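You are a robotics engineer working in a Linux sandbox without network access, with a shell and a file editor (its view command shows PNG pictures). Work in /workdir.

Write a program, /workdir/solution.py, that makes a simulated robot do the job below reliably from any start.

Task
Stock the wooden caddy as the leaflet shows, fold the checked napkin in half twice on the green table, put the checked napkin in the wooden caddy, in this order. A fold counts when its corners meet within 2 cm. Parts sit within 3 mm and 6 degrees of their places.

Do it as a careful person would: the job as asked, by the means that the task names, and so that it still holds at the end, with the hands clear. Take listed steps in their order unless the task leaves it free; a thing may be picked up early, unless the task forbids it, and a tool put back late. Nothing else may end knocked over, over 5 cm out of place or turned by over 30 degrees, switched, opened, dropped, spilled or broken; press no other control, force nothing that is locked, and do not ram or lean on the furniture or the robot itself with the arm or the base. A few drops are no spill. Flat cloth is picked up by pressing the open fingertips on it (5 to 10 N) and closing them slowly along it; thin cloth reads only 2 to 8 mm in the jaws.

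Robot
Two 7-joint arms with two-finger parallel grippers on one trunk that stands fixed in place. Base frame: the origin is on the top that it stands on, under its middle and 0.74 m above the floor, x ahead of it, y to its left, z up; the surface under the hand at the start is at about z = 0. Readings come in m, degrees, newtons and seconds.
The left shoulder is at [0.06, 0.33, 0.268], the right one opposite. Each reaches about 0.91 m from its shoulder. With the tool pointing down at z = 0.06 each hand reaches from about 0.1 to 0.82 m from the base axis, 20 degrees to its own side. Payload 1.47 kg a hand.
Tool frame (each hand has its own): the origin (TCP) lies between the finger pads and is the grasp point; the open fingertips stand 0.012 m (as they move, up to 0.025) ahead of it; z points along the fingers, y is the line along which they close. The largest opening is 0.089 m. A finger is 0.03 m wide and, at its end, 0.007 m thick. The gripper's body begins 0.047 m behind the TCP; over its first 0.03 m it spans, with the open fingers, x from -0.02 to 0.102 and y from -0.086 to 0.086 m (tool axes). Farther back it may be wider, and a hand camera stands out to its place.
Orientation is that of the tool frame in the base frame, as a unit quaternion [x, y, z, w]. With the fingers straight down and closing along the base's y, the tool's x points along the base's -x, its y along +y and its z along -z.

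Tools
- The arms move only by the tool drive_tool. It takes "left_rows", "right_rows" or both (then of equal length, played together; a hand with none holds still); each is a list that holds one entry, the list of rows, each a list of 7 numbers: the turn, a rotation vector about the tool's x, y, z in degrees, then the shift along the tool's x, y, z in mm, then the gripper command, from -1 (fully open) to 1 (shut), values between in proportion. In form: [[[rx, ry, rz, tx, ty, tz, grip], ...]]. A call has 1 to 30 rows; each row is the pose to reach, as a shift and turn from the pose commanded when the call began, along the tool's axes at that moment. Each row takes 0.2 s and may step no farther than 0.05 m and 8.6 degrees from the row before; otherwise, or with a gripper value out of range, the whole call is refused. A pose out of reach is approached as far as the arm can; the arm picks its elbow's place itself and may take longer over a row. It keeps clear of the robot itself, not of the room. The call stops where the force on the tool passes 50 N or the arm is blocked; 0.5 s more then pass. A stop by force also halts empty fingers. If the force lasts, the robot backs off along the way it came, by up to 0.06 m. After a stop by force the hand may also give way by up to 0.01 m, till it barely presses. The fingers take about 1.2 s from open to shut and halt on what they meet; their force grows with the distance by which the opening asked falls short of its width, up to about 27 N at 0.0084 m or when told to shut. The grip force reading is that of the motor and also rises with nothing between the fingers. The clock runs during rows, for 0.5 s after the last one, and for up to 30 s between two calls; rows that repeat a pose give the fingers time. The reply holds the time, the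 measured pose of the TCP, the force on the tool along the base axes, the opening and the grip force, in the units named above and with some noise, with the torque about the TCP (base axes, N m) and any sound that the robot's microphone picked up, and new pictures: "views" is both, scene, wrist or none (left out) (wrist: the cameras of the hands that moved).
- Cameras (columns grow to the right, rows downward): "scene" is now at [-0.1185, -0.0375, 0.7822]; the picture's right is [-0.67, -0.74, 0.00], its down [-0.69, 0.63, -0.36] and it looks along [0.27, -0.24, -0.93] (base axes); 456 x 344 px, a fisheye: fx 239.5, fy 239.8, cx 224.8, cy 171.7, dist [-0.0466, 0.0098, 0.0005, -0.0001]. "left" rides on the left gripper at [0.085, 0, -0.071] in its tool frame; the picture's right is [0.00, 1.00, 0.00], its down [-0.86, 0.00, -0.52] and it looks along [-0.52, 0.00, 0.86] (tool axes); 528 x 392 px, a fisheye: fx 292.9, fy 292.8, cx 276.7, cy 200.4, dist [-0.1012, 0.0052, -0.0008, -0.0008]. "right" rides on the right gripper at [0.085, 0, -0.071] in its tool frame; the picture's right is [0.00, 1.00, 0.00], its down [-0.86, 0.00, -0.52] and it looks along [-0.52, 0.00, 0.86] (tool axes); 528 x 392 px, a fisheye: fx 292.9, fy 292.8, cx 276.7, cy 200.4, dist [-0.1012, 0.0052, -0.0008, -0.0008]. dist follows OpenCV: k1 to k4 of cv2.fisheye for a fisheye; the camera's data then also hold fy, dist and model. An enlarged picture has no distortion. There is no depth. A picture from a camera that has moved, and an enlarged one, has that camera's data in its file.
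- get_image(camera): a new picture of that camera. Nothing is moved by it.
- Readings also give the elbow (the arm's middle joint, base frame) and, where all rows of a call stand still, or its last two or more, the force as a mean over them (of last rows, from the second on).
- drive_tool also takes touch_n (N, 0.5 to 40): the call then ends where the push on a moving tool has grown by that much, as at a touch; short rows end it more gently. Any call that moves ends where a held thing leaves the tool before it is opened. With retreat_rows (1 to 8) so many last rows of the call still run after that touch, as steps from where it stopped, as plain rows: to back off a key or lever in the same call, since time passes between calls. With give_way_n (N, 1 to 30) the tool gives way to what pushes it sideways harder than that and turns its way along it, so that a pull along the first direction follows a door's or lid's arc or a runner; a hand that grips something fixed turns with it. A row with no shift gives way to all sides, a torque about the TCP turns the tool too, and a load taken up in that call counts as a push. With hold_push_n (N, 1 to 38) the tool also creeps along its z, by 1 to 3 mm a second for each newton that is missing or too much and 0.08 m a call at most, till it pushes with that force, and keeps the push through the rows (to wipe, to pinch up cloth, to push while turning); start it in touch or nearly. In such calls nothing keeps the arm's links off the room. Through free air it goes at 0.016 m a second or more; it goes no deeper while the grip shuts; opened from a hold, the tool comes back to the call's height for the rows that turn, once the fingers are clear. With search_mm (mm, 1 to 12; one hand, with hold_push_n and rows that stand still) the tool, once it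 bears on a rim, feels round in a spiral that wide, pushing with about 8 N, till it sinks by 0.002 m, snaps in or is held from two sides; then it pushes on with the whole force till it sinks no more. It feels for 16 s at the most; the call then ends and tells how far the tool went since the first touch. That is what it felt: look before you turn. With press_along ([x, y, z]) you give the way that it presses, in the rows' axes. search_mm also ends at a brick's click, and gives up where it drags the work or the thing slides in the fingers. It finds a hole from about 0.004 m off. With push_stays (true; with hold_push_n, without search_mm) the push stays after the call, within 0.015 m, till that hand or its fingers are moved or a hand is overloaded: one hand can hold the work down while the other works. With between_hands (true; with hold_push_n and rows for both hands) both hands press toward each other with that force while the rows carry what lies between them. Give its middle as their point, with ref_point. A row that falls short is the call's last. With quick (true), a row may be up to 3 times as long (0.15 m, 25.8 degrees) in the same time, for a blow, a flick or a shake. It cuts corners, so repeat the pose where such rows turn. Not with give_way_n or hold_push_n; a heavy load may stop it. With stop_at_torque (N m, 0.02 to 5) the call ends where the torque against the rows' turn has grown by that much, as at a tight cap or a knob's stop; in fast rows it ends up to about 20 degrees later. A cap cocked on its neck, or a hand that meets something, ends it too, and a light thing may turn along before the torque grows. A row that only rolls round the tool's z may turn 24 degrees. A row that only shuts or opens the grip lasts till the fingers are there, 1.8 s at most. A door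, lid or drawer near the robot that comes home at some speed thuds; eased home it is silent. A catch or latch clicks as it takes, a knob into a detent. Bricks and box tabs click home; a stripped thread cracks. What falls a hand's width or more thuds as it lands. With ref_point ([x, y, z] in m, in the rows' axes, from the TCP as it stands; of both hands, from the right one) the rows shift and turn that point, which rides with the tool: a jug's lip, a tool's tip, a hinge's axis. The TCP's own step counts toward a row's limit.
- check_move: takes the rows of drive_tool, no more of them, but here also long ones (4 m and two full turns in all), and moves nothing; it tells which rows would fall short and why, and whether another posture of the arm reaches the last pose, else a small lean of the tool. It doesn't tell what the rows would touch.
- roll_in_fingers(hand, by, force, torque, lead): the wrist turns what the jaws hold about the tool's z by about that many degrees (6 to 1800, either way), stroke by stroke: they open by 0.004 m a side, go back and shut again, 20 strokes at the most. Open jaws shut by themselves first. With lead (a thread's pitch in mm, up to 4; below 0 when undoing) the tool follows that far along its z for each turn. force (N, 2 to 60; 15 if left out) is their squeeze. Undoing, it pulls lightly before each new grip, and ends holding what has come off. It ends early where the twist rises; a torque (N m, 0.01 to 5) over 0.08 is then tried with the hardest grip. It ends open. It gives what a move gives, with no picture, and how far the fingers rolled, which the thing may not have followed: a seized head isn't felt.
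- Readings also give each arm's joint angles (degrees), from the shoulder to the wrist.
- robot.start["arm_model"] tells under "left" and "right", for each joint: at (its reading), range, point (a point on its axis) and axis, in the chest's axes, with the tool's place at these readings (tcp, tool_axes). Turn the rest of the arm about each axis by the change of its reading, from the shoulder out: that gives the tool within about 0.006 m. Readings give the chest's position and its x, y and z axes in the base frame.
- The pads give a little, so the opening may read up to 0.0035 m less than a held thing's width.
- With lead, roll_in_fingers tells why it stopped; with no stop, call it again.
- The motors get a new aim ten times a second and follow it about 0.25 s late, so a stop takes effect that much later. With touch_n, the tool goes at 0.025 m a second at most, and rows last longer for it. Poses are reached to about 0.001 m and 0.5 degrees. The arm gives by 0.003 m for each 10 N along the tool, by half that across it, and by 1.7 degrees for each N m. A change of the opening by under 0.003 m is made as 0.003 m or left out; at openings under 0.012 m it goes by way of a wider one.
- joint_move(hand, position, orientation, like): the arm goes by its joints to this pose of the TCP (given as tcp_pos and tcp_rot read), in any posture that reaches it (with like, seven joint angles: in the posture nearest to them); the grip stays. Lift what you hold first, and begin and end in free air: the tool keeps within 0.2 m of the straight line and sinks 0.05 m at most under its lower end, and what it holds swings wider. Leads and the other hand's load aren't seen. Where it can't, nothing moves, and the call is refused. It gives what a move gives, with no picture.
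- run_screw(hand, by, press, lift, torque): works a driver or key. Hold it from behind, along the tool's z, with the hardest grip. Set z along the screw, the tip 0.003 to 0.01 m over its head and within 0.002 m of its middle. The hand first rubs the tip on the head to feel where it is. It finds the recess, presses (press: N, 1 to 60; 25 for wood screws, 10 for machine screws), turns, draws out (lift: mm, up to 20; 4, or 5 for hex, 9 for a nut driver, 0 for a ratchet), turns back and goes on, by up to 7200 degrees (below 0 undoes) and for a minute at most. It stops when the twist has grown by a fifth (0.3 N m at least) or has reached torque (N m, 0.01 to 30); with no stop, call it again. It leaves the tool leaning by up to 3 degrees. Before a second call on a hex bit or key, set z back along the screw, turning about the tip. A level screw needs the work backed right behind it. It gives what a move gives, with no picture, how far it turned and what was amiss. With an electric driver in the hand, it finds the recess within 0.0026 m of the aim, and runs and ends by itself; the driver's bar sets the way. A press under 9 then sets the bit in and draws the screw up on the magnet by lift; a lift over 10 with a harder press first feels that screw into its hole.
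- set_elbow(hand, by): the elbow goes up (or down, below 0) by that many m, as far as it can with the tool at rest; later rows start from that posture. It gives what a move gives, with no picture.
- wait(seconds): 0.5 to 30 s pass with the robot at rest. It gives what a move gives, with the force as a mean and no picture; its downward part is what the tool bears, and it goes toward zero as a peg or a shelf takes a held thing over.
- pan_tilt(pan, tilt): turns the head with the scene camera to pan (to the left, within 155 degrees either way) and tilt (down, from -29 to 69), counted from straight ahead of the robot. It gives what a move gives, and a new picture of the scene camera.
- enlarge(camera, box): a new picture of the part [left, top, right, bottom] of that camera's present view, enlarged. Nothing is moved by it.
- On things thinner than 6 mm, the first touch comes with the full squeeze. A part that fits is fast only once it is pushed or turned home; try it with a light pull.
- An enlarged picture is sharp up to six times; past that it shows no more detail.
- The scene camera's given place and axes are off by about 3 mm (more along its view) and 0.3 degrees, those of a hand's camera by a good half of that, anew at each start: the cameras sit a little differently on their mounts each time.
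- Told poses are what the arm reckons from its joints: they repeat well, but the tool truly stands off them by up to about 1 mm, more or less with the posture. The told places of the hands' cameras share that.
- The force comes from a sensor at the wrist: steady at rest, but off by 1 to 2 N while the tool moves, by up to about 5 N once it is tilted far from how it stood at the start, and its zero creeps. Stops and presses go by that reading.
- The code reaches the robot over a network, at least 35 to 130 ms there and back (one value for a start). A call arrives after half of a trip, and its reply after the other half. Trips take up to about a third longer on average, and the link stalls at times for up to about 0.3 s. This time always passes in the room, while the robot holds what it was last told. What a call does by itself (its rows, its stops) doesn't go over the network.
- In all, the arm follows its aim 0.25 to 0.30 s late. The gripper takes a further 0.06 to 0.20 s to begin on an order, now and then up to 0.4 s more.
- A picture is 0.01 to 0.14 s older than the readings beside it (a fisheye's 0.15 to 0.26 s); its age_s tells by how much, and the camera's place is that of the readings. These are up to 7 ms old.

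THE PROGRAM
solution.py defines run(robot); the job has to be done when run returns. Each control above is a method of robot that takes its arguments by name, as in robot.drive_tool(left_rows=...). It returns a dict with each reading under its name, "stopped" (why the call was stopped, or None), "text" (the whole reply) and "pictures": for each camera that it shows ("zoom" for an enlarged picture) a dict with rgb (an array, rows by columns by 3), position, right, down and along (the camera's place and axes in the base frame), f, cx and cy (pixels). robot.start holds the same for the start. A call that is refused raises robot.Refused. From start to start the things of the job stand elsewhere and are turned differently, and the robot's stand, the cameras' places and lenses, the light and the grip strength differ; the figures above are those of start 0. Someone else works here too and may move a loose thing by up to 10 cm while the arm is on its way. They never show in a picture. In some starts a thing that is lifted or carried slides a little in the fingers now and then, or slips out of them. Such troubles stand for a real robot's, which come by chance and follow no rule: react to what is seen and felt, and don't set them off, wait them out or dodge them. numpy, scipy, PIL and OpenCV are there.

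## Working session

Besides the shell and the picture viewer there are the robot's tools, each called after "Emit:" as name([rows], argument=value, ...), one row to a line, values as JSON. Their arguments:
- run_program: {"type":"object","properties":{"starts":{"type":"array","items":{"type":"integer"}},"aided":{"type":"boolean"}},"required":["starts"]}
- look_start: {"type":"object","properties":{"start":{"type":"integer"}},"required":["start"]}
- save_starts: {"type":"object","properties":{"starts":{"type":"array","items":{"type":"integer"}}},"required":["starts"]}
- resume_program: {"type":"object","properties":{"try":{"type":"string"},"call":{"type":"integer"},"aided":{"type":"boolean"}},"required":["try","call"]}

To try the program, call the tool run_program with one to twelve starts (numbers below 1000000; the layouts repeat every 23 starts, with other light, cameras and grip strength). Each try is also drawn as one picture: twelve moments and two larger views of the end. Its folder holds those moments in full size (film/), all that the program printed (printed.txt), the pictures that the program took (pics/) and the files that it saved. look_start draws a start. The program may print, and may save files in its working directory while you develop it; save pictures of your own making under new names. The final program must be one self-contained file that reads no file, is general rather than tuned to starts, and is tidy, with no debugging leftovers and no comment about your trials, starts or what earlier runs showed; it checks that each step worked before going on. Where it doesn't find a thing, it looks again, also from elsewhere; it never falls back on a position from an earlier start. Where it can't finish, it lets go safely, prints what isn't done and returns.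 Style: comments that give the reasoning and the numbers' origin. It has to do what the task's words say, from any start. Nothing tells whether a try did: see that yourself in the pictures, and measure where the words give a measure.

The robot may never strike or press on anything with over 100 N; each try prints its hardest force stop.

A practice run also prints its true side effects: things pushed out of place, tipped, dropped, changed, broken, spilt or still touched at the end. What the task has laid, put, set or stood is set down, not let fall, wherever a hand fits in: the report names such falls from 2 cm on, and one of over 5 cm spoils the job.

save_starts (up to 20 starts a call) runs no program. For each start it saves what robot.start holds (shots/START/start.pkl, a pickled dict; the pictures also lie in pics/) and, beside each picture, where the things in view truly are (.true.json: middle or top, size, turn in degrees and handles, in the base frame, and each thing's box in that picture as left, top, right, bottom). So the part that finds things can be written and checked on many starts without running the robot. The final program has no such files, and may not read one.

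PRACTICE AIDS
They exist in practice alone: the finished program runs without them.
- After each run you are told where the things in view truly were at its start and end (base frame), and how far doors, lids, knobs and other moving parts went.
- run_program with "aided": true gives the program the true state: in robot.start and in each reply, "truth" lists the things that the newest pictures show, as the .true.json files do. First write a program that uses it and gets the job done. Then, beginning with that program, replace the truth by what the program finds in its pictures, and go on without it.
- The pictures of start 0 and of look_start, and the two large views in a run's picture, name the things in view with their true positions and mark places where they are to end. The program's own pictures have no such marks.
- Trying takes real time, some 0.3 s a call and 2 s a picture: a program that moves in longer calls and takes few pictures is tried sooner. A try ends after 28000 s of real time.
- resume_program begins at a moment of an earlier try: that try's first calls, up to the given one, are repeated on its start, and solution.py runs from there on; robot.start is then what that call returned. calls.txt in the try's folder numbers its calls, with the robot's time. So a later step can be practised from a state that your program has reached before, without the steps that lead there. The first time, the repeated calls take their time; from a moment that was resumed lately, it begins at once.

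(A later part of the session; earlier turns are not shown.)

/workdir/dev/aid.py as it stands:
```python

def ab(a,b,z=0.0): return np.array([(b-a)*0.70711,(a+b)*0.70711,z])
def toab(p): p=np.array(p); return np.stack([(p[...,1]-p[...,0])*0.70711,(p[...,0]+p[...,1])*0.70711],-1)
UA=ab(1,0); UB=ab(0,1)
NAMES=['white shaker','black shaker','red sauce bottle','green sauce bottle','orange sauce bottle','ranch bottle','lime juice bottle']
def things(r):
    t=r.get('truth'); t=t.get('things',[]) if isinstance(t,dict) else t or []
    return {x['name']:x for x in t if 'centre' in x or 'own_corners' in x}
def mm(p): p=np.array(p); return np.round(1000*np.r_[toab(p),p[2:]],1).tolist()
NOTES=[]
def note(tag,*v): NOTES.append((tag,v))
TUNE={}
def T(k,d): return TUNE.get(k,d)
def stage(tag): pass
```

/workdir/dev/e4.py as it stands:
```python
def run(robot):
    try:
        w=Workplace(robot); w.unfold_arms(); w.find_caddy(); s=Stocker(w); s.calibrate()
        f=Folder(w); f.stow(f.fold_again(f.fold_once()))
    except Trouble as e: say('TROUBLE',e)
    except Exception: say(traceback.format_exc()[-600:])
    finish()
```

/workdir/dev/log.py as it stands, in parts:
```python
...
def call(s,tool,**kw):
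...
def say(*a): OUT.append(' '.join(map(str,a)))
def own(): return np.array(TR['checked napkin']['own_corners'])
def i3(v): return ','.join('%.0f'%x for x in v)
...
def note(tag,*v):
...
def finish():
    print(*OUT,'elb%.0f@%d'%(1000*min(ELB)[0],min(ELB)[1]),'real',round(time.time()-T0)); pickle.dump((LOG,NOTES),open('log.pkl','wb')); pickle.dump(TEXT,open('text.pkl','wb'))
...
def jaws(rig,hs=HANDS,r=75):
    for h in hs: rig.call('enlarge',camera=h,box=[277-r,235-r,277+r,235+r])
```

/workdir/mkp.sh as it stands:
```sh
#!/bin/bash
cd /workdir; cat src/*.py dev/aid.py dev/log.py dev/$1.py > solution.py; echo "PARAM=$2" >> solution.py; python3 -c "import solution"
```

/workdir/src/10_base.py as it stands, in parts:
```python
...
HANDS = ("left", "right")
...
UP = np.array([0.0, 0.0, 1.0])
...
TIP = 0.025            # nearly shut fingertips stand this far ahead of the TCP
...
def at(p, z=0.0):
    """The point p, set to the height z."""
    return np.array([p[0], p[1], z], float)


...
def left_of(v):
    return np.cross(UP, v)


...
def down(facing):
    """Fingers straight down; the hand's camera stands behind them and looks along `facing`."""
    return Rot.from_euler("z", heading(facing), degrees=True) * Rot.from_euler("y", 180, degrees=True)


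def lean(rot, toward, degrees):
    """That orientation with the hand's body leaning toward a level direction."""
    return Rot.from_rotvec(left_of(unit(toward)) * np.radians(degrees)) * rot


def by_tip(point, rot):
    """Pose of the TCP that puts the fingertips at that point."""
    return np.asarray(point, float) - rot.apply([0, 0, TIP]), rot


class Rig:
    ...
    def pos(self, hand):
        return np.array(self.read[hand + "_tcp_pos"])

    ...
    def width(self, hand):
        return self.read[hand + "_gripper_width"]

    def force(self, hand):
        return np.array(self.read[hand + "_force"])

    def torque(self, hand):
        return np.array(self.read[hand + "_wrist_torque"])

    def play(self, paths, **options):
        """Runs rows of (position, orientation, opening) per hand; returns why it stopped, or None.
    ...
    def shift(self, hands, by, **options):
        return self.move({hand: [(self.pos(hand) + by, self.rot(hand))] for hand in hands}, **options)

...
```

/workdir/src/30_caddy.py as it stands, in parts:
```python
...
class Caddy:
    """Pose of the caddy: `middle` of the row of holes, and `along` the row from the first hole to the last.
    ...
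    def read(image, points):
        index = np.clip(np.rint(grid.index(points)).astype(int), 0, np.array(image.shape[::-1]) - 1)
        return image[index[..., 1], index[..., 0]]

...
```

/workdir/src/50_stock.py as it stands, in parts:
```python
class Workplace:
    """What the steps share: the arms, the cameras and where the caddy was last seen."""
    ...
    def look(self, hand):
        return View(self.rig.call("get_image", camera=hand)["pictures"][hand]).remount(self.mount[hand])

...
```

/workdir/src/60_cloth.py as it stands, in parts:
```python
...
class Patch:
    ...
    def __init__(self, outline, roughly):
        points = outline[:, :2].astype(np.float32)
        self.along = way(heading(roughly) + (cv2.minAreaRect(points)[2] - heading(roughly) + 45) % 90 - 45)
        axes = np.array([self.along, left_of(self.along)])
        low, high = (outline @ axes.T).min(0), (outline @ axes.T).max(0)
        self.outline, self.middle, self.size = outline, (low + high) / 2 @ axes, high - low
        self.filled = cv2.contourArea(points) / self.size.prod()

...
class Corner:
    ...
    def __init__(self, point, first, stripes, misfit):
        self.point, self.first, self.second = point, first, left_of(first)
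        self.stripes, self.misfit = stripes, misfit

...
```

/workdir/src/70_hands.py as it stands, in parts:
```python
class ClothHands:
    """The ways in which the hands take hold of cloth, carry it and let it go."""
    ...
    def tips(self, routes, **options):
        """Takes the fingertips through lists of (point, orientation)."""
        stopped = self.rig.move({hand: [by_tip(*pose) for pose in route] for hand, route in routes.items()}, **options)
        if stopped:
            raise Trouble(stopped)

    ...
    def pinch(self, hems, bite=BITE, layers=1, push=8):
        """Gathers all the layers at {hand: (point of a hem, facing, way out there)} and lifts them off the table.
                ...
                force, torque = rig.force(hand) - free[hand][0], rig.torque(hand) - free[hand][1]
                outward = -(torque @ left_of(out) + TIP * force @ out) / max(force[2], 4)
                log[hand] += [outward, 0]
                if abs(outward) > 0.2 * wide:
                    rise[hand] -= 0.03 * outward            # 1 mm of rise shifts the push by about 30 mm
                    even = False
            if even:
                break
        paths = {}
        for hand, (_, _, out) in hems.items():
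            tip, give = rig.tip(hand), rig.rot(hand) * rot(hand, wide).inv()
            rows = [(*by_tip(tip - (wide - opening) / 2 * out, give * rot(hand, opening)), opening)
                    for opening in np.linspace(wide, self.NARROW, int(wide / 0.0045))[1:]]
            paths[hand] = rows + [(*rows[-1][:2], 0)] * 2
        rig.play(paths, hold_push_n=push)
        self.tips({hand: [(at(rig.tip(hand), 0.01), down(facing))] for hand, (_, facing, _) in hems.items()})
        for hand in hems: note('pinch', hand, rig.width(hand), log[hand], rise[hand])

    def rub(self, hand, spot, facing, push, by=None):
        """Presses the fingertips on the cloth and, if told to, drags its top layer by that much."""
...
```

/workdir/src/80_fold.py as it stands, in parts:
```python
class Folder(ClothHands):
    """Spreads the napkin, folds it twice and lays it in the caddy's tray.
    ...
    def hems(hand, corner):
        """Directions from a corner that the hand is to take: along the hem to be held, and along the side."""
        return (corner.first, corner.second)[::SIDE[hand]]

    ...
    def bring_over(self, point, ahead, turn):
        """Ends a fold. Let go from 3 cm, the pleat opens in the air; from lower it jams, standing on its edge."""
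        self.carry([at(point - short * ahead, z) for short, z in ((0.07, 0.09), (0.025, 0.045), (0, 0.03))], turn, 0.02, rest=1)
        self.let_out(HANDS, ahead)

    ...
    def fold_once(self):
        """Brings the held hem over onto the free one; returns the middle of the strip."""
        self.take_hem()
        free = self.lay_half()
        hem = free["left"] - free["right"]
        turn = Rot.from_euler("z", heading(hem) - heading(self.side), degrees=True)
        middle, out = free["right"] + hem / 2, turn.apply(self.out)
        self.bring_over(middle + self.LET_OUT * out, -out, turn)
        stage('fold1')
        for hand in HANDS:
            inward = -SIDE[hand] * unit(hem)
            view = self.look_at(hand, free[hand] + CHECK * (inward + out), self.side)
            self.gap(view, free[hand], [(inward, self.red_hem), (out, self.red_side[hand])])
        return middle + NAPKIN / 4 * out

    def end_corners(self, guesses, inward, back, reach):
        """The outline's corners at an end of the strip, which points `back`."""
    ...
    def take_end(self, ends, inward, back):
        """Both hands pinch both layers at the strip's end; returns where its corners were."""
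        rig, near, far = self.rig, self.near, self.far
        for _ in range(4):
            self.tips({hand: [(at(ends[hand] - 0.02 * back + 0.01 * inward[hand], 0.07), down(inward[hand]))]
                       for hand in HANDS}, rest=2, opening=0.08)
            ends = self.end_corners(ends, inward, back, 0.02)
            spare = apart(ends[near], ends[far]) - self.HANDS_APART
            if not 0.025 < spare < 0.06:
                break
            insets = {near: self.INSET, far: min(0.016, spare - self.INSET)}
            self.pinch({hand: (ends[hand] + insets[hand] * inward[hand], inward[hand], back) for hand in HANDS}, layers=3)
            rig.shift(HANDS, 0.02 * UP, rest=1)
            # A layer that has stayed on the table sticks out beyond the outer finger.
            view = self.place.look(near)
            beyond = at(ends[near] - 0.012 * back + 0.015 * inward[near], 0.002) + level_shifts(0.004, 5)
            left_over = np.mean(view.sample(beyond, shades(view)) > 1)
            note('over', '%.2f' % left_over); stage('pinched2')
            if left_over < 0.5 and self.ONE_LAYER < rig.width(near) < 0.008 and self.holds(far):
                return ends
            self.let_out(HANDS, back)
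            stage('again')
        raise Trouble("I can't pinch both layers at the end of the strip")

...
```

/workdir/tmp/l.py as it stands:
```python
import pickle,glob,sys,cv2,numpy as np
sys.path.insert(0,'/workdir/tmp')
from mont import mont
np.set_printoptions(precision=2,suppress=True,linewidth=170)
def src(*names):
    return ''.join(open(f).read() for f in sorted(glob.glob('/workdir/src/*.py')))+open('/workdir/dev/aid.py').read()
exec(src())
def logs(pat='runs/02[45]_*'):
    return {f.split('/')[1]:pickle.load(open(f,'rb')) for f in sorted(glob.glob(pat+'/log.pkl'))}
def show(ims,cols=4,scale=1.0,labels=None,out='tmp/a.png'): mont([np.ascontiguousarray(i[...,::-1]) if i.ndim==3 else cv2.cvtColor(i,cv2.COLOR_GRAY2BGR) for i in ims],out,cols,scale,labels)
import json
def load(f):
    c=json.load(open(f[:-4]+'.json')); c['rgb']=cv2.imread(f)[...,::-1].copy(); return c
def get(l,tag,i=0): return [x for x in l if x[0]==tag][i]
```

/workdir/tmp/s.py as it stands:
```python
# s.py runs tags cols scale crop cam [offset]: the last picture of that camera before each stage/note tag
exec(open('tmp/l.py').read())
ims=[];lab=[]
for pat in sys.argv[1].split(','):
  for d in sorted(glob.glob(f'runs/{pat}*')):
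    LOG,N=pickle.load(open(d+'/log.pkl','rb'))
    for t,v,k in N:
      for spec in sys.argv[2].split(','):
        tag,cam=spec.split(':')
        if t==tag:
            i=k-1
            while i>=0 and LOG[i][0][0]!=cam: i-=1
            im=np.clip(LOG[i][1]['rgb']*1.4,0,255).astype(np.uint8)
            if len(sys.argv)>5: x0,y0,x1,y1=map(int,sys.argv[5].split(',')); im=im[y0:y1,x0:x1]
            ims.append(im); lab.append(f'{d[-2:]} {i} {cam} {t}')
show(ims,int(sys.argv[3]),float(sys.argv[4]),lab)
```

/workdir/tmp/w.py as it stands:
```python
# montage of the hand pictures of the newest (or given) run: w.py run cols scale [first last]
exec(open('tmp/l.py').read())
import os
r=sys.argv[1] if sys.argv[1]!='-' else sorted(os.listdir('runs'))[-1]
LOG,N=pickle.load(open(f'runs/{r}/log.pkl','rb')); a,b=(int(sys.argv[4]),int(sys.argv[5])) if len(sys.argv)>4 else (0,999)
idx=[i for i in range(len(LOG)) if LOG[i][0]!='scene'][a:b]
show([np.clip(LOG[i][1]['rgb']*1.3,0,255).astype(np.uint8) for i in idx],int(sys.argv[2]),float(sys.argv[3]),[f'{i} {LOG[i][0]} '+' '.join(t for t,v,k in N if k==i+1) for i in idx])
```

```bash
cd /workdir && python3 tmp/s.py 068_start67,068_start70,068_start55,068_start57,068_start61,068_start66 end:r,over:r 6 0.62 100,60,460,392 && echo ok
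```

```text
ok
```

View /workdir/tmp/a.png

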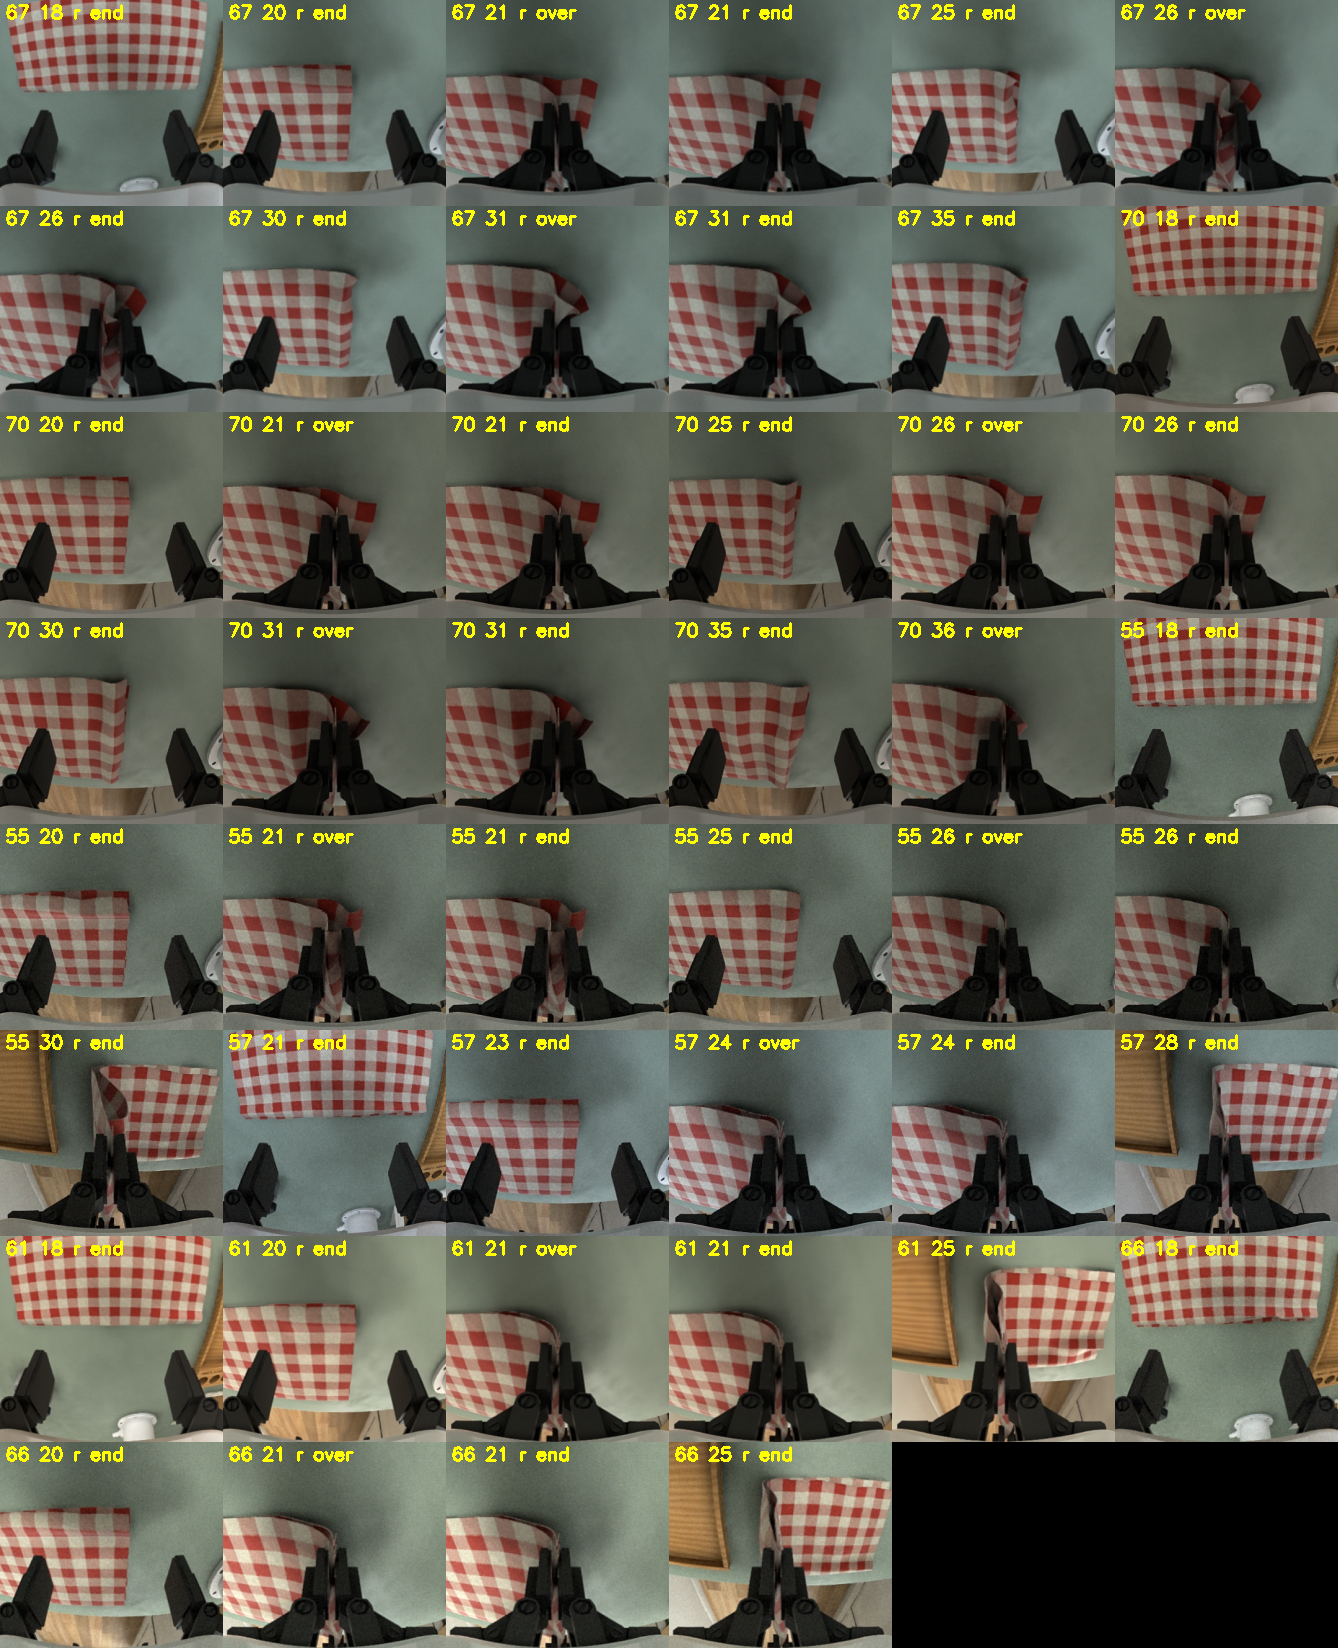

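```bash
cd /workdir && cat > dev/e17.py <<'E'
def pinch2(self,hems,bite=0.04,layers=3,push=8,bias=0.0,lag=0,step=0.0045,watch=0,shrink=0,rise0=None):
    rig,wide=self.rig,bite+0.006
    rise={h:0.0009+0.0004*layers for h in hems}; rise['left']=0.0011
    if rise0: rise['right']=rise0
    def rot(hand,opening):
        _,facing,out=hems[hand]
        return lean(down(facing),out,min(12,np.degrees(rise[hand]/((opening if not shrink else wide)+0.009))))
    self.tips({hand:[(at(point+(wide/2-bite)*out,z),rot(hand,wide)) for z in (0.06,0.025,0.009)] for hand,(point,_,out) in hems.items()},opening=wide,rest=2)
    free={h:(rig.force(h),rig.torque(h)) for h in hems}; log={h:[] for h in hems}
    def bal(hand):
        out=hems[hand][2]; force,torque=rig.force(hand)-free[hand][0],rig.torque(hand)-free[hand][1]
        return -(torque@left_of(out)+TIP*force@out)/max(force[2],4),force[2],force@out
    for count in (8,4,4,4,4,4):
        rig.play({h:[(*by_tip(rig.tip(h),rot(h,wide)),wide)]*count for h in hems},hold_push_n=push); even=True
        for h in hems:
            o=bal(h)[0]; log[h]+=[o,0]; o-=bias*(h=='right')
            if abs(o)>0.2*wide and not (rise0 and h=='right'): rise[h]-=0.03*o*push/8; even=False
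        if even: break
    paths={}
    for hand,(_,_,out) in hems.items():
        tip,give=rig.tip(hand),rig.rot(hand)*rot(hand,wide).inv()
        rows=[(*by_tip(tip-(wide-o)/2*out,give*rot(hand,o)),o) for o in np.linspace(wide,self.NARROW,int(wide/step))[1:]]
        paths[hand]=[(rig.pos(hand),rig.rot(hand),wide)]*(lag*(hand=='right'))+rows+[(*rows[-1][:2],0)]*2
    if watch:
        for k in range(0,len(paths['right']),watch):
            part={h:[(at(p,rig.pos(h)[2]),r,o) for p,r,o in (paths[h]+paths[h][-1:]*30)[k:k+watch]] for h in hems}
            rig.play(part,hold_push_n=push); b=bal('right'); say('\n  o%.0f bal%.0f Fz%.1f Fo%.1f z%.1f'%(rig.width('right')*1e3,b[0]*1e3,b[1],b[2],rig.tip('right')[2]*1e3)); jaws(rig,['right'],110); st(rig,'')
    else: rig.play(paths,hold_push_n=push)
    self.tips({h:[(at(rig.tip(h),0.01),down(f))] for h,(_,f,_) in hems.items()})
    for h in hems: note('pinch',h,rig.width(h),log[h],rise[h])
def st(rig,tag,h='right'):
    rig.call('get_image',camera='scene'); C=own(); t=rig.tip(h); say(tag,'3:',i3(mm(C[3]-at(t))),'0:',i3(mm(C[0]-at(t))))
def run(robot):
    try:
        w=Workplace(robot); rig=w.rig; rig.call('wait',seconds=0.5); w.caddy=Caddy(ab(-0.5196,0.038),UA)
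        for h in HANDS: rig.opening[h]=0.08
        f=Folder.__new__(Folder); ClothHands.__init__(f,w); f.near,f.far='right','left'
        inward={h:rig.facing(h) for h in HANDS}; back=-left_of(inward['right']); back=back*np.sign(back@UA)
        ends={h:at(rig.tip(h))+0.02*back-0.01*inward[h] for h in HANDS}; ends=f.end_corners(ends,inward,back,0.02)
        P=dict(PARAM); ins={'right':P.pop('inset',0.025),'left':0.013}
        pinch2(f,{h:(ends[h]+ins[h]*inward[h],inward[h],back) for h in HANDS},**P)
        rig.shift(HANDS,0.02*UP,rest=1); w.look('right'); st(rig,'HELD'); say(PARAM)
    except Trouble as e: say('TROUBLE',e)
    except Exception: say(traceback.format_exc()[-600:])
    finish()
E
./mkp.sh e17 "dict(watch=2)"
```

```text
(no output)
```

Emit:
resume_program(try="068_start67", call=77, aided=true)

```text
start 67: the program ran to its end; ended at 146 s after 27 calls; force stops 0; side effects: napkin is still touched; picture: runs/069_start67/film.png
truly, at the start (base frame, m): white shaker middle [0.717, -0.297, 0.048], turned 135.0 degrees; black shaker middle [0.674, -0.419, 0.048], turned 135.0 degrees; red sauce bottle middle [0.552, -0.462, 0.055], turned 135.0 degrees; green sauce bottle middle [0.729, -0.364, 0.055], turned 135.0 degrees; orange sauce bottle middle [0.607, -0.407, 0.055], turned 135.0 degrees; ranch bottle middle [0.662, -0.352, 0.055], turned 135.0 degrees; lime juice bottle middle [0.619, -0.474, 0.055], turned 135.0 degrees; checked napkin middle [0.194, 0.027, 0.014], its own corners [[0.247, 0.031, 0.001], [0.231, -0.056, 0.004], [0.12, -0.092, 0.001], [0.168, 0.155, 0.001]], 35% lying open; green table top [0.214, -0.26, 0.0], turned 135.0 degrees; wooden caddy top [0.508, -0.227, 0.006], turned 135.0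 degrees; table caddy leaflet middle [0.334, -0.637, 0.133], turned 153.0 degrees; wooden caddy middle [0.486, -0.249, 0.015], turned 135.0 degrees
truly, at the end (base frame, m): red sauce bottle middle [0.552, -0.462, 0.055], turned 135.0 degrees; checked napkin middle [0.305, 0.066, 0.006], its own corners [[0.139, 0.122, 0.001], [0.374, -0.102, 0.001], [0.371, -0.106, 0.001], [0.156, 0.101, 0.044]], 48% lying open; green table top [0.214, -0.26, 0.0], turned 135.0 degrees; wooden caddy top [0.508, -0.227, 0.006], turned 135.0 degrees
el( 0.13 4,-5) er(0:2,-1 0.16 0,-2) 
  o38 bal-1 Fz8.5 Fo1.3 z0.4  3: 17,-22,2 0: 16,-26,1 
  o29 bal0 Fz9.3 Fo0.6 z1.1  3: 12,-22,13 0: 14,-23,0 
  o23 bal15 Fz7.5 Fo1.5 z1.5  3: 11,-19,18 0: 10,-22,1 
  o15 bal7 Fz8.3 Fo1.3 z1.3  3: 7,-16,19 0: 0,-19,0 
  o12 bal4 Fz9.6 Fo0.1 z1.3  3: 7,-16,19 0: 2,-19,0 
  o12 bal3 Fz8.3 Fo-0.3 z1.3  3: 7,-16,19 0: 2,-19,0 lw4.1[-2:1.1] rw12.2[-4:2.1] HELD 3: 5,-16,44 0: 32,-13,1 {'watch': 2} elb-123@1 real 236
```

```bash
cd /workdir && python3 tmp/w.py - 4 0.8 2 10 && echo ok
```

```text
ok
```

View /workdir/tmp/a.png

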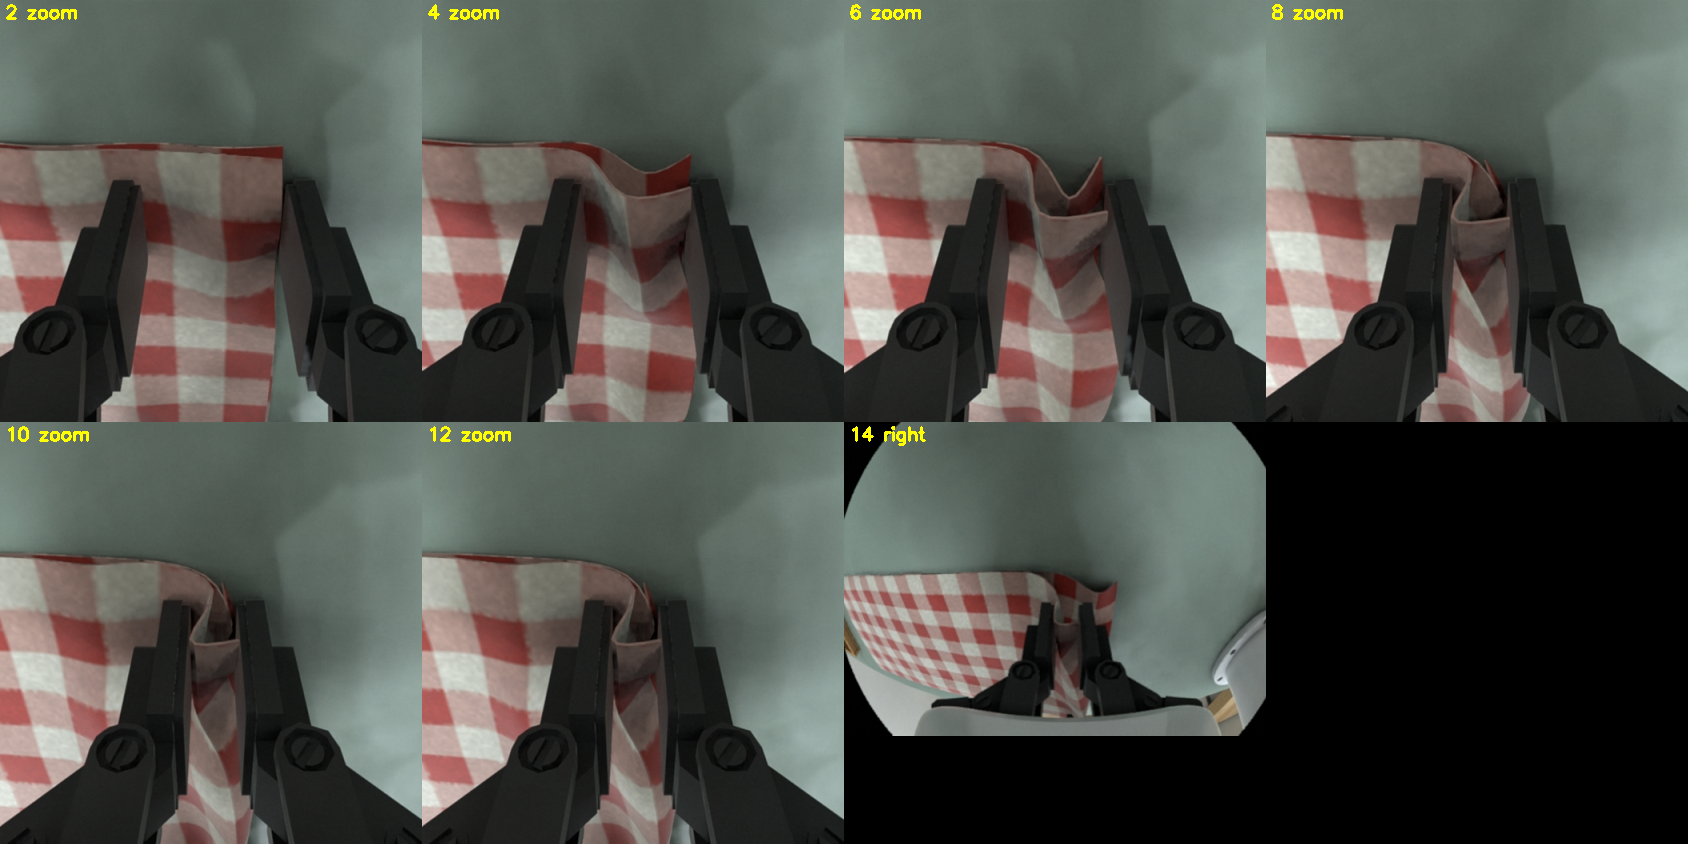

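```bash
cd /workdir && python3 - <<'E'
s=open('dev/e17.py').read()
s=s.replace("""        pinch2(f,""","""        pre=P.pop('pre',0)
        if pre:
            c=ends['right']
            for da,db in pre: f.rub('right',c-da*1e-3*back+db*1e-3*inward['right'],inward['right'],5)
            f.tips({'right':[(at(c-0.02*back+0.01*inward['right'],0.07),down(inward['right']))]},rest=2,opening=0.08); jaws(rig,['right'],110); st(rig,'pressed')
        pinch2(f,""")
open('dev/e17.py','w').write(s)
E
./mkp.sh e17 "dict(pre=[(11,14)],watch=2)"
```

```text
(no output)
```

Emit:
resume_program(try="068_start67", call=77, aided=true)

```text
start 67: the program ran to its end; ended at 163 s after 38 calls; force stops 0; side effects: napkin is still touched; picture: runs/070_start67/film.png
truly, at the start (base frame, m): white shaker middle [0.717, -0.297, 0.048], turned 135.0 degrees; black shaker middle [0.674, -0.419, 0.048], turned 135.0 degrees; red sauce bottle middle [0.552, -0.462, 0.055], turned 135.0 degrees; green sauce bottle middle [0.729, -0.364, 0.055], turned 135.0 degrees; orange sauce bottle middle [0.607, -0.407, 0.055], turned 135.0 degrees; ranch bottle middle [0.662, -0.352, 0.055], turned 135.0 degrees; lime juice bottle middle [0.619, -0.474, 0.055], turned 135.0 degrees; checked napkin middle [0.194, 0.027, 0.014], its own corners [[0.247, 0.031, 0.001], [0.231, -0.056, 0.004], [0.12, -0.092, 0.001], [0.168, 0.155, 0.001]], 35% lying open; green table top [0.214, -0.26, 0.0], turned 135.0 degrees; wooden caddy top [0.508, -0.227, 0.006], turned 135.0 degrees; table caddy leaflet middle [0.334, -0.637, 0.133], turned 153.0 degrees; wooden caddy middle [0.486, -0.249, 0.015], turned 135.0 degrees
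truly, at the end (base frame, m): red sauce bottle middle [0.552, -0.462, 0.055], turned 135.0 degrees; checked napkin middle [0.305, 0.065, 0.005], its own corners [[0.136, 0.123, 0.001], [0.375, -0.103, 0.001], [0.373, -0.106, 0.001], [0.158, 0.094, 0.029]], 48% lying open; green table top [0.214, -0.26, 0.0], turned 135.0 degrees; wooden caddy top [0.508, -0.227, 0.006], turned 135.0 degrees
el( 0.13 4,-5) er(0:1,-1 0.16 -0,-2) pressed 3: 16,-9,2 0: 17,-10,1 
  o39 bal-20 Fz7.7 Fo-0.0 z0.3  3: 17,-22,3 0: 17,-27,1 
  o29 bal-19 Fz9.2 Fo0.7 z1.1  3: 13,-21,6 0: 14,-25,1 
  o23 bal-12 Fz8.5 Fo1.7 z1.2  3: 10,-22,9 0: 10,-24,0 
  o16 bal-7 Fz8.1 Fo2.0 z1.6  3: 7,-22,9 0: 7,-23,0 
  o2 bal-4 Fz7.2 Fo1.4 z1.2  3: -0,-21,5 0: 2,-21,0 
  o2 bal5 Fz9.0 Fo-0.2 z1.2  3: -0,-21,5 0: 2,-22,0 lw3.7[-10,-15,-0,1,15,25:0.7] rw2.4[1,4,10,11,-0,-14:1.9] HELD 3: -0,-21,29 0: 36,-16,1 {'pre': [(11, 14)], 'watch': 2} elb-123@1 real 90
```

```bash
cd /workdir && python3 tmp/w.py - 4 0.7 2 10 && echo ok
```

```text
ok
```

View /workdir/tmp/a.png

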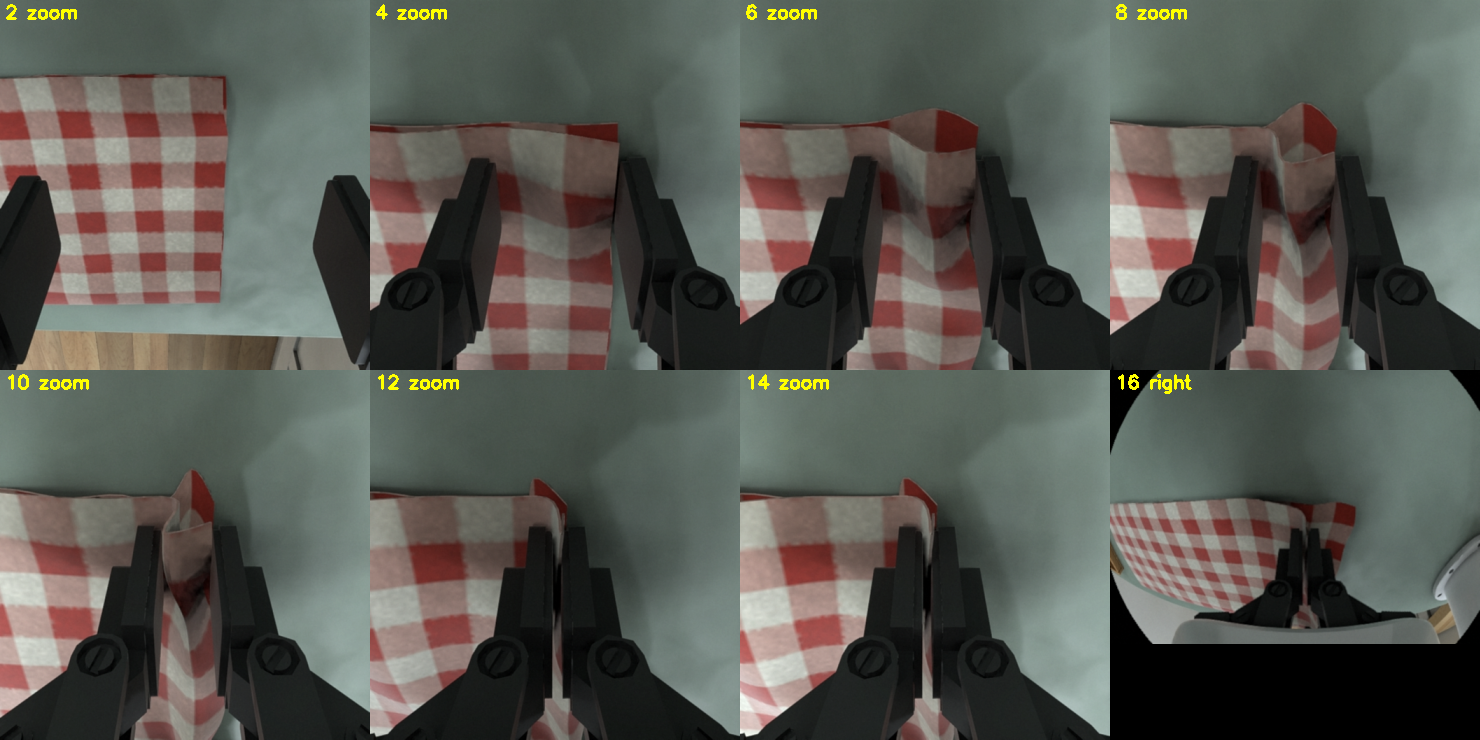

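```bash
cd /workdir && ./mkp.sh e17 "dict(lag=12,watch=4)"
```

```text
(no output)
```

Emit:
resume_program(try="068_start67", call=77, aided=true)

```text
start 67: the program ran to its end; ended at 148 s after 27 calls; force stops 0; side effects: napkin is still touched; picture: runs/071_start67/film.png
truly, at the start (base frame, m): white shaker middle [0.717, -0.297, 0.048], turned 135.0 degrees; black shaker middle [0.674, -0.419, 0.048], turned 135.0 degrees; red sauce bottle middle [0.552, -0.462, 0.055], turned 135.0 degrees; green sauce bottle middle [0.729, -0.364, 0.055], turned 135.0 degrees; orange sauce bottle middle [0.607, -0.407, 0.055], turned 135.0 degrees; ranch bottle middle [0.662, -0.352, 0.055], turned 135.0 degrees; lime juice bottle middle [0.619, -0.474, 0.055], turned 135.0 degrees; checked napkin middle [0.194, 0.027, 0.014], its own corners [[0.247, 0.031, 0.001], [0.231, -0.056, 0.004], [0.12, -0.092, 0.001], [0.168, 0.155, 0.001]], 35% lying open; green table top [0.214, -0.26, 0.0], turned 135.0 degrees; wooden caddy top [0.508, -0.227, 0.006], turned 135.0 degrees; table caddy leaflet middle [0.334, -0.637, 0.133], turned 153.0 degrees; wooden caddy middle [0.486, -0.249, 0.015], turned 135.0 degrees
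truly, at the end (base frame, m): red sauce bottle middle [0.552, -0.462, 0.055], turned 135.0 degrees; checked napkin middle [0.304, 0.065, 0.007], its own corners [[0.157, 0.093, 0.026], [0.374, -0.102, 0.001], [0.372, -0.106, 0.001], [0.158, 0.095, 0.028]], 46% lying open; green table top [0.214, -0.26, 0.0], turned 135.0 degrees; wooden caddy top [0.508, -0.227, 0.006], turned 135.0 degrees
el( 0.13 4,-5) er(0:1,-1 0.16 -0,-2) 
  o46 bal7 Fz6.3 Fo-1.2 z-0.6  3: 15,-24,2 0: 14,-26,1 
  o46 bal5 Fz6.6 Fo-1.2 z-0.6  3: 16,-22,1 0: 14,-25,1 
  o46 bal5 Fz6.2 Fo-1.5 z-0.6  3: 16,-21,1 0: 15,-24,1 
  o30 bal5 Fz7.8 Fo2.5 z1.0  3: 13,-20,2 0: 14,-23,0 
  o16 bal2 Fz6.1 Fo2.8 z1.5  3: 6,-19,2 0: 5,-22,1 
  o4 bal-11 Fz6.3 Fo1.0 z1.2  3: 1,-18,3 0: 0,-22,1 lw3.7[-8:1.1] rw4.1[2:2.1] HELD 3: 0,-19,28 0: -0,-21,26 {'lag': 12, 'watch': 4} elb-123@1 real 69
```

```bash
cd /workdir && python3 tmp/w.py - 4 0.6 2 10 && echo ok
```

```text
ok
```

View /workdir/tmp/a.png

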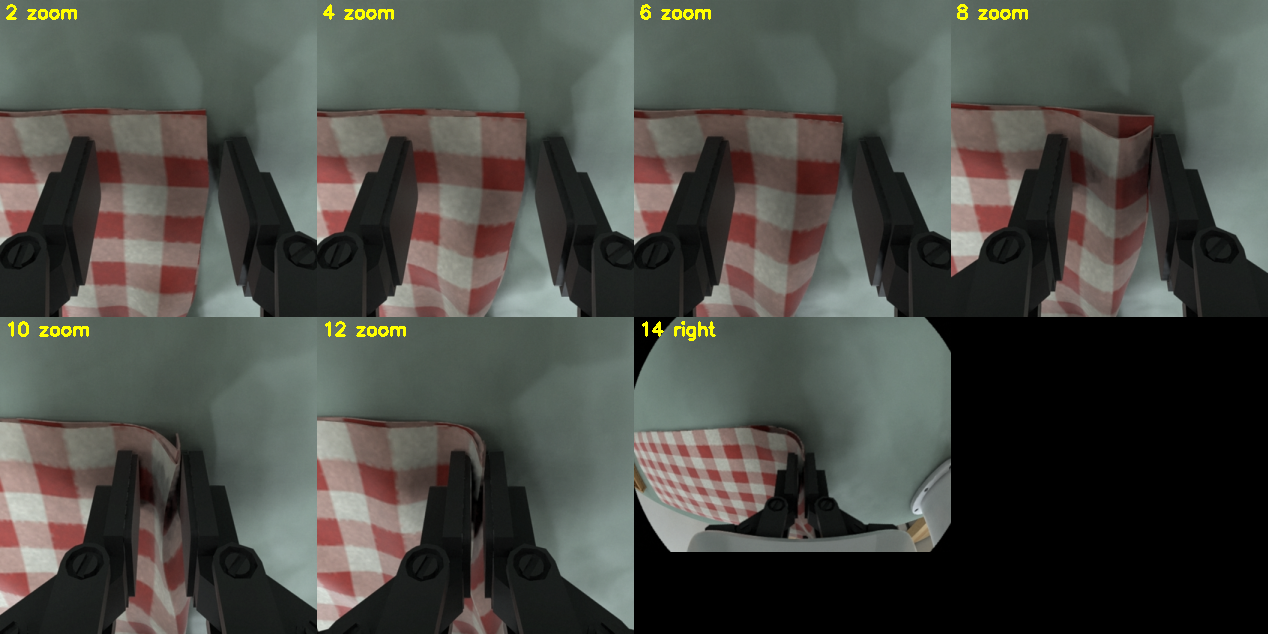

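```bash
cd /workdir && python3 - <<'E'
s=open('src/70_hands.py').read()
s=s.replace("""        paths = {}
        for hand, (_, _, out) in hems.items():
            tip, give = rig.tip(hand), rig.rot(hand) * rot(hand, wide).inv()
            rows = [(*by_tip(tip - (wide - opening) / 2 * out, give * rot(hand, opening)), opening)
                    for opening in np.linspace(wide, self.NARROW, int(wide / 0.0045))[1:]]
            paths[hand] = rows + [(*rows[-1][:2], 0)] * 2
""","""        paths, waiting = {}, 0
        for hand, (_, _, out) in hems.items():
            tip, give = rig.tip(hand), rig.rot(hand) * rot(hand, wide).inv()
            rows = [(*by_tip(tip - (wide - opening) / 2 * out, give * rot(hand, opening)), opening)
                    for opening in np.linspace(wide, self.NARROW, int(wide / 0.0045))]
            paths[hand] = rows[:1] * waiting + rows[1:] + [(*rows[-1][:2], 0)] * 2
            waiting = len(paths[hand]) + 1
""")
open('src/70_hands.py','w').write(s)
s=open('src/80_fold.py').read()
s=s.replace("""            insets = {near: self.INSET, far: min(0.016, spare - self.INSET)}
            self.pinch({hand: (ends[hand] + insets[hand] * inward[hand], inward[hand], back) for hand in HANDS}, layers=3)
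""","""            insets = {far: min(0.016, spare - T('inset', 0.025)), near: T('inset', 0.025)}
            self.pinch({hand: (ends[hand] + inset * inward[hand], inward[hand], back) for hand, inset in insets.items()},
                       layers=2)
""").replace("left_over < 0.5","left_over < 0.15")
s=s.replace("self.bring_over(middle + self.LET_OUT * out, -out, turn)","self.bring_over(middle + (self.LET_OUT - 0.002) * out, -out, turn)")
open('src/80_fold.py','w').write(s)
s=open('dev/e4.py').read()
s=s.replace("        f=Folder(w);","        v=int(abs(robot.start['left_tcp_pos'][0])*1e4+robot.start['pictures']['scene']['f']*100)%len(PARAM); TUNE.update(PARAM[v]); say(PARAM[v])\n        f=Folder(w);")
open('dev/e4.py','w').write(s)
E
./mkp.sh e4 "[dict(inset=0.025),dict(inset=0.016)]"
```

```text
(no output)
```

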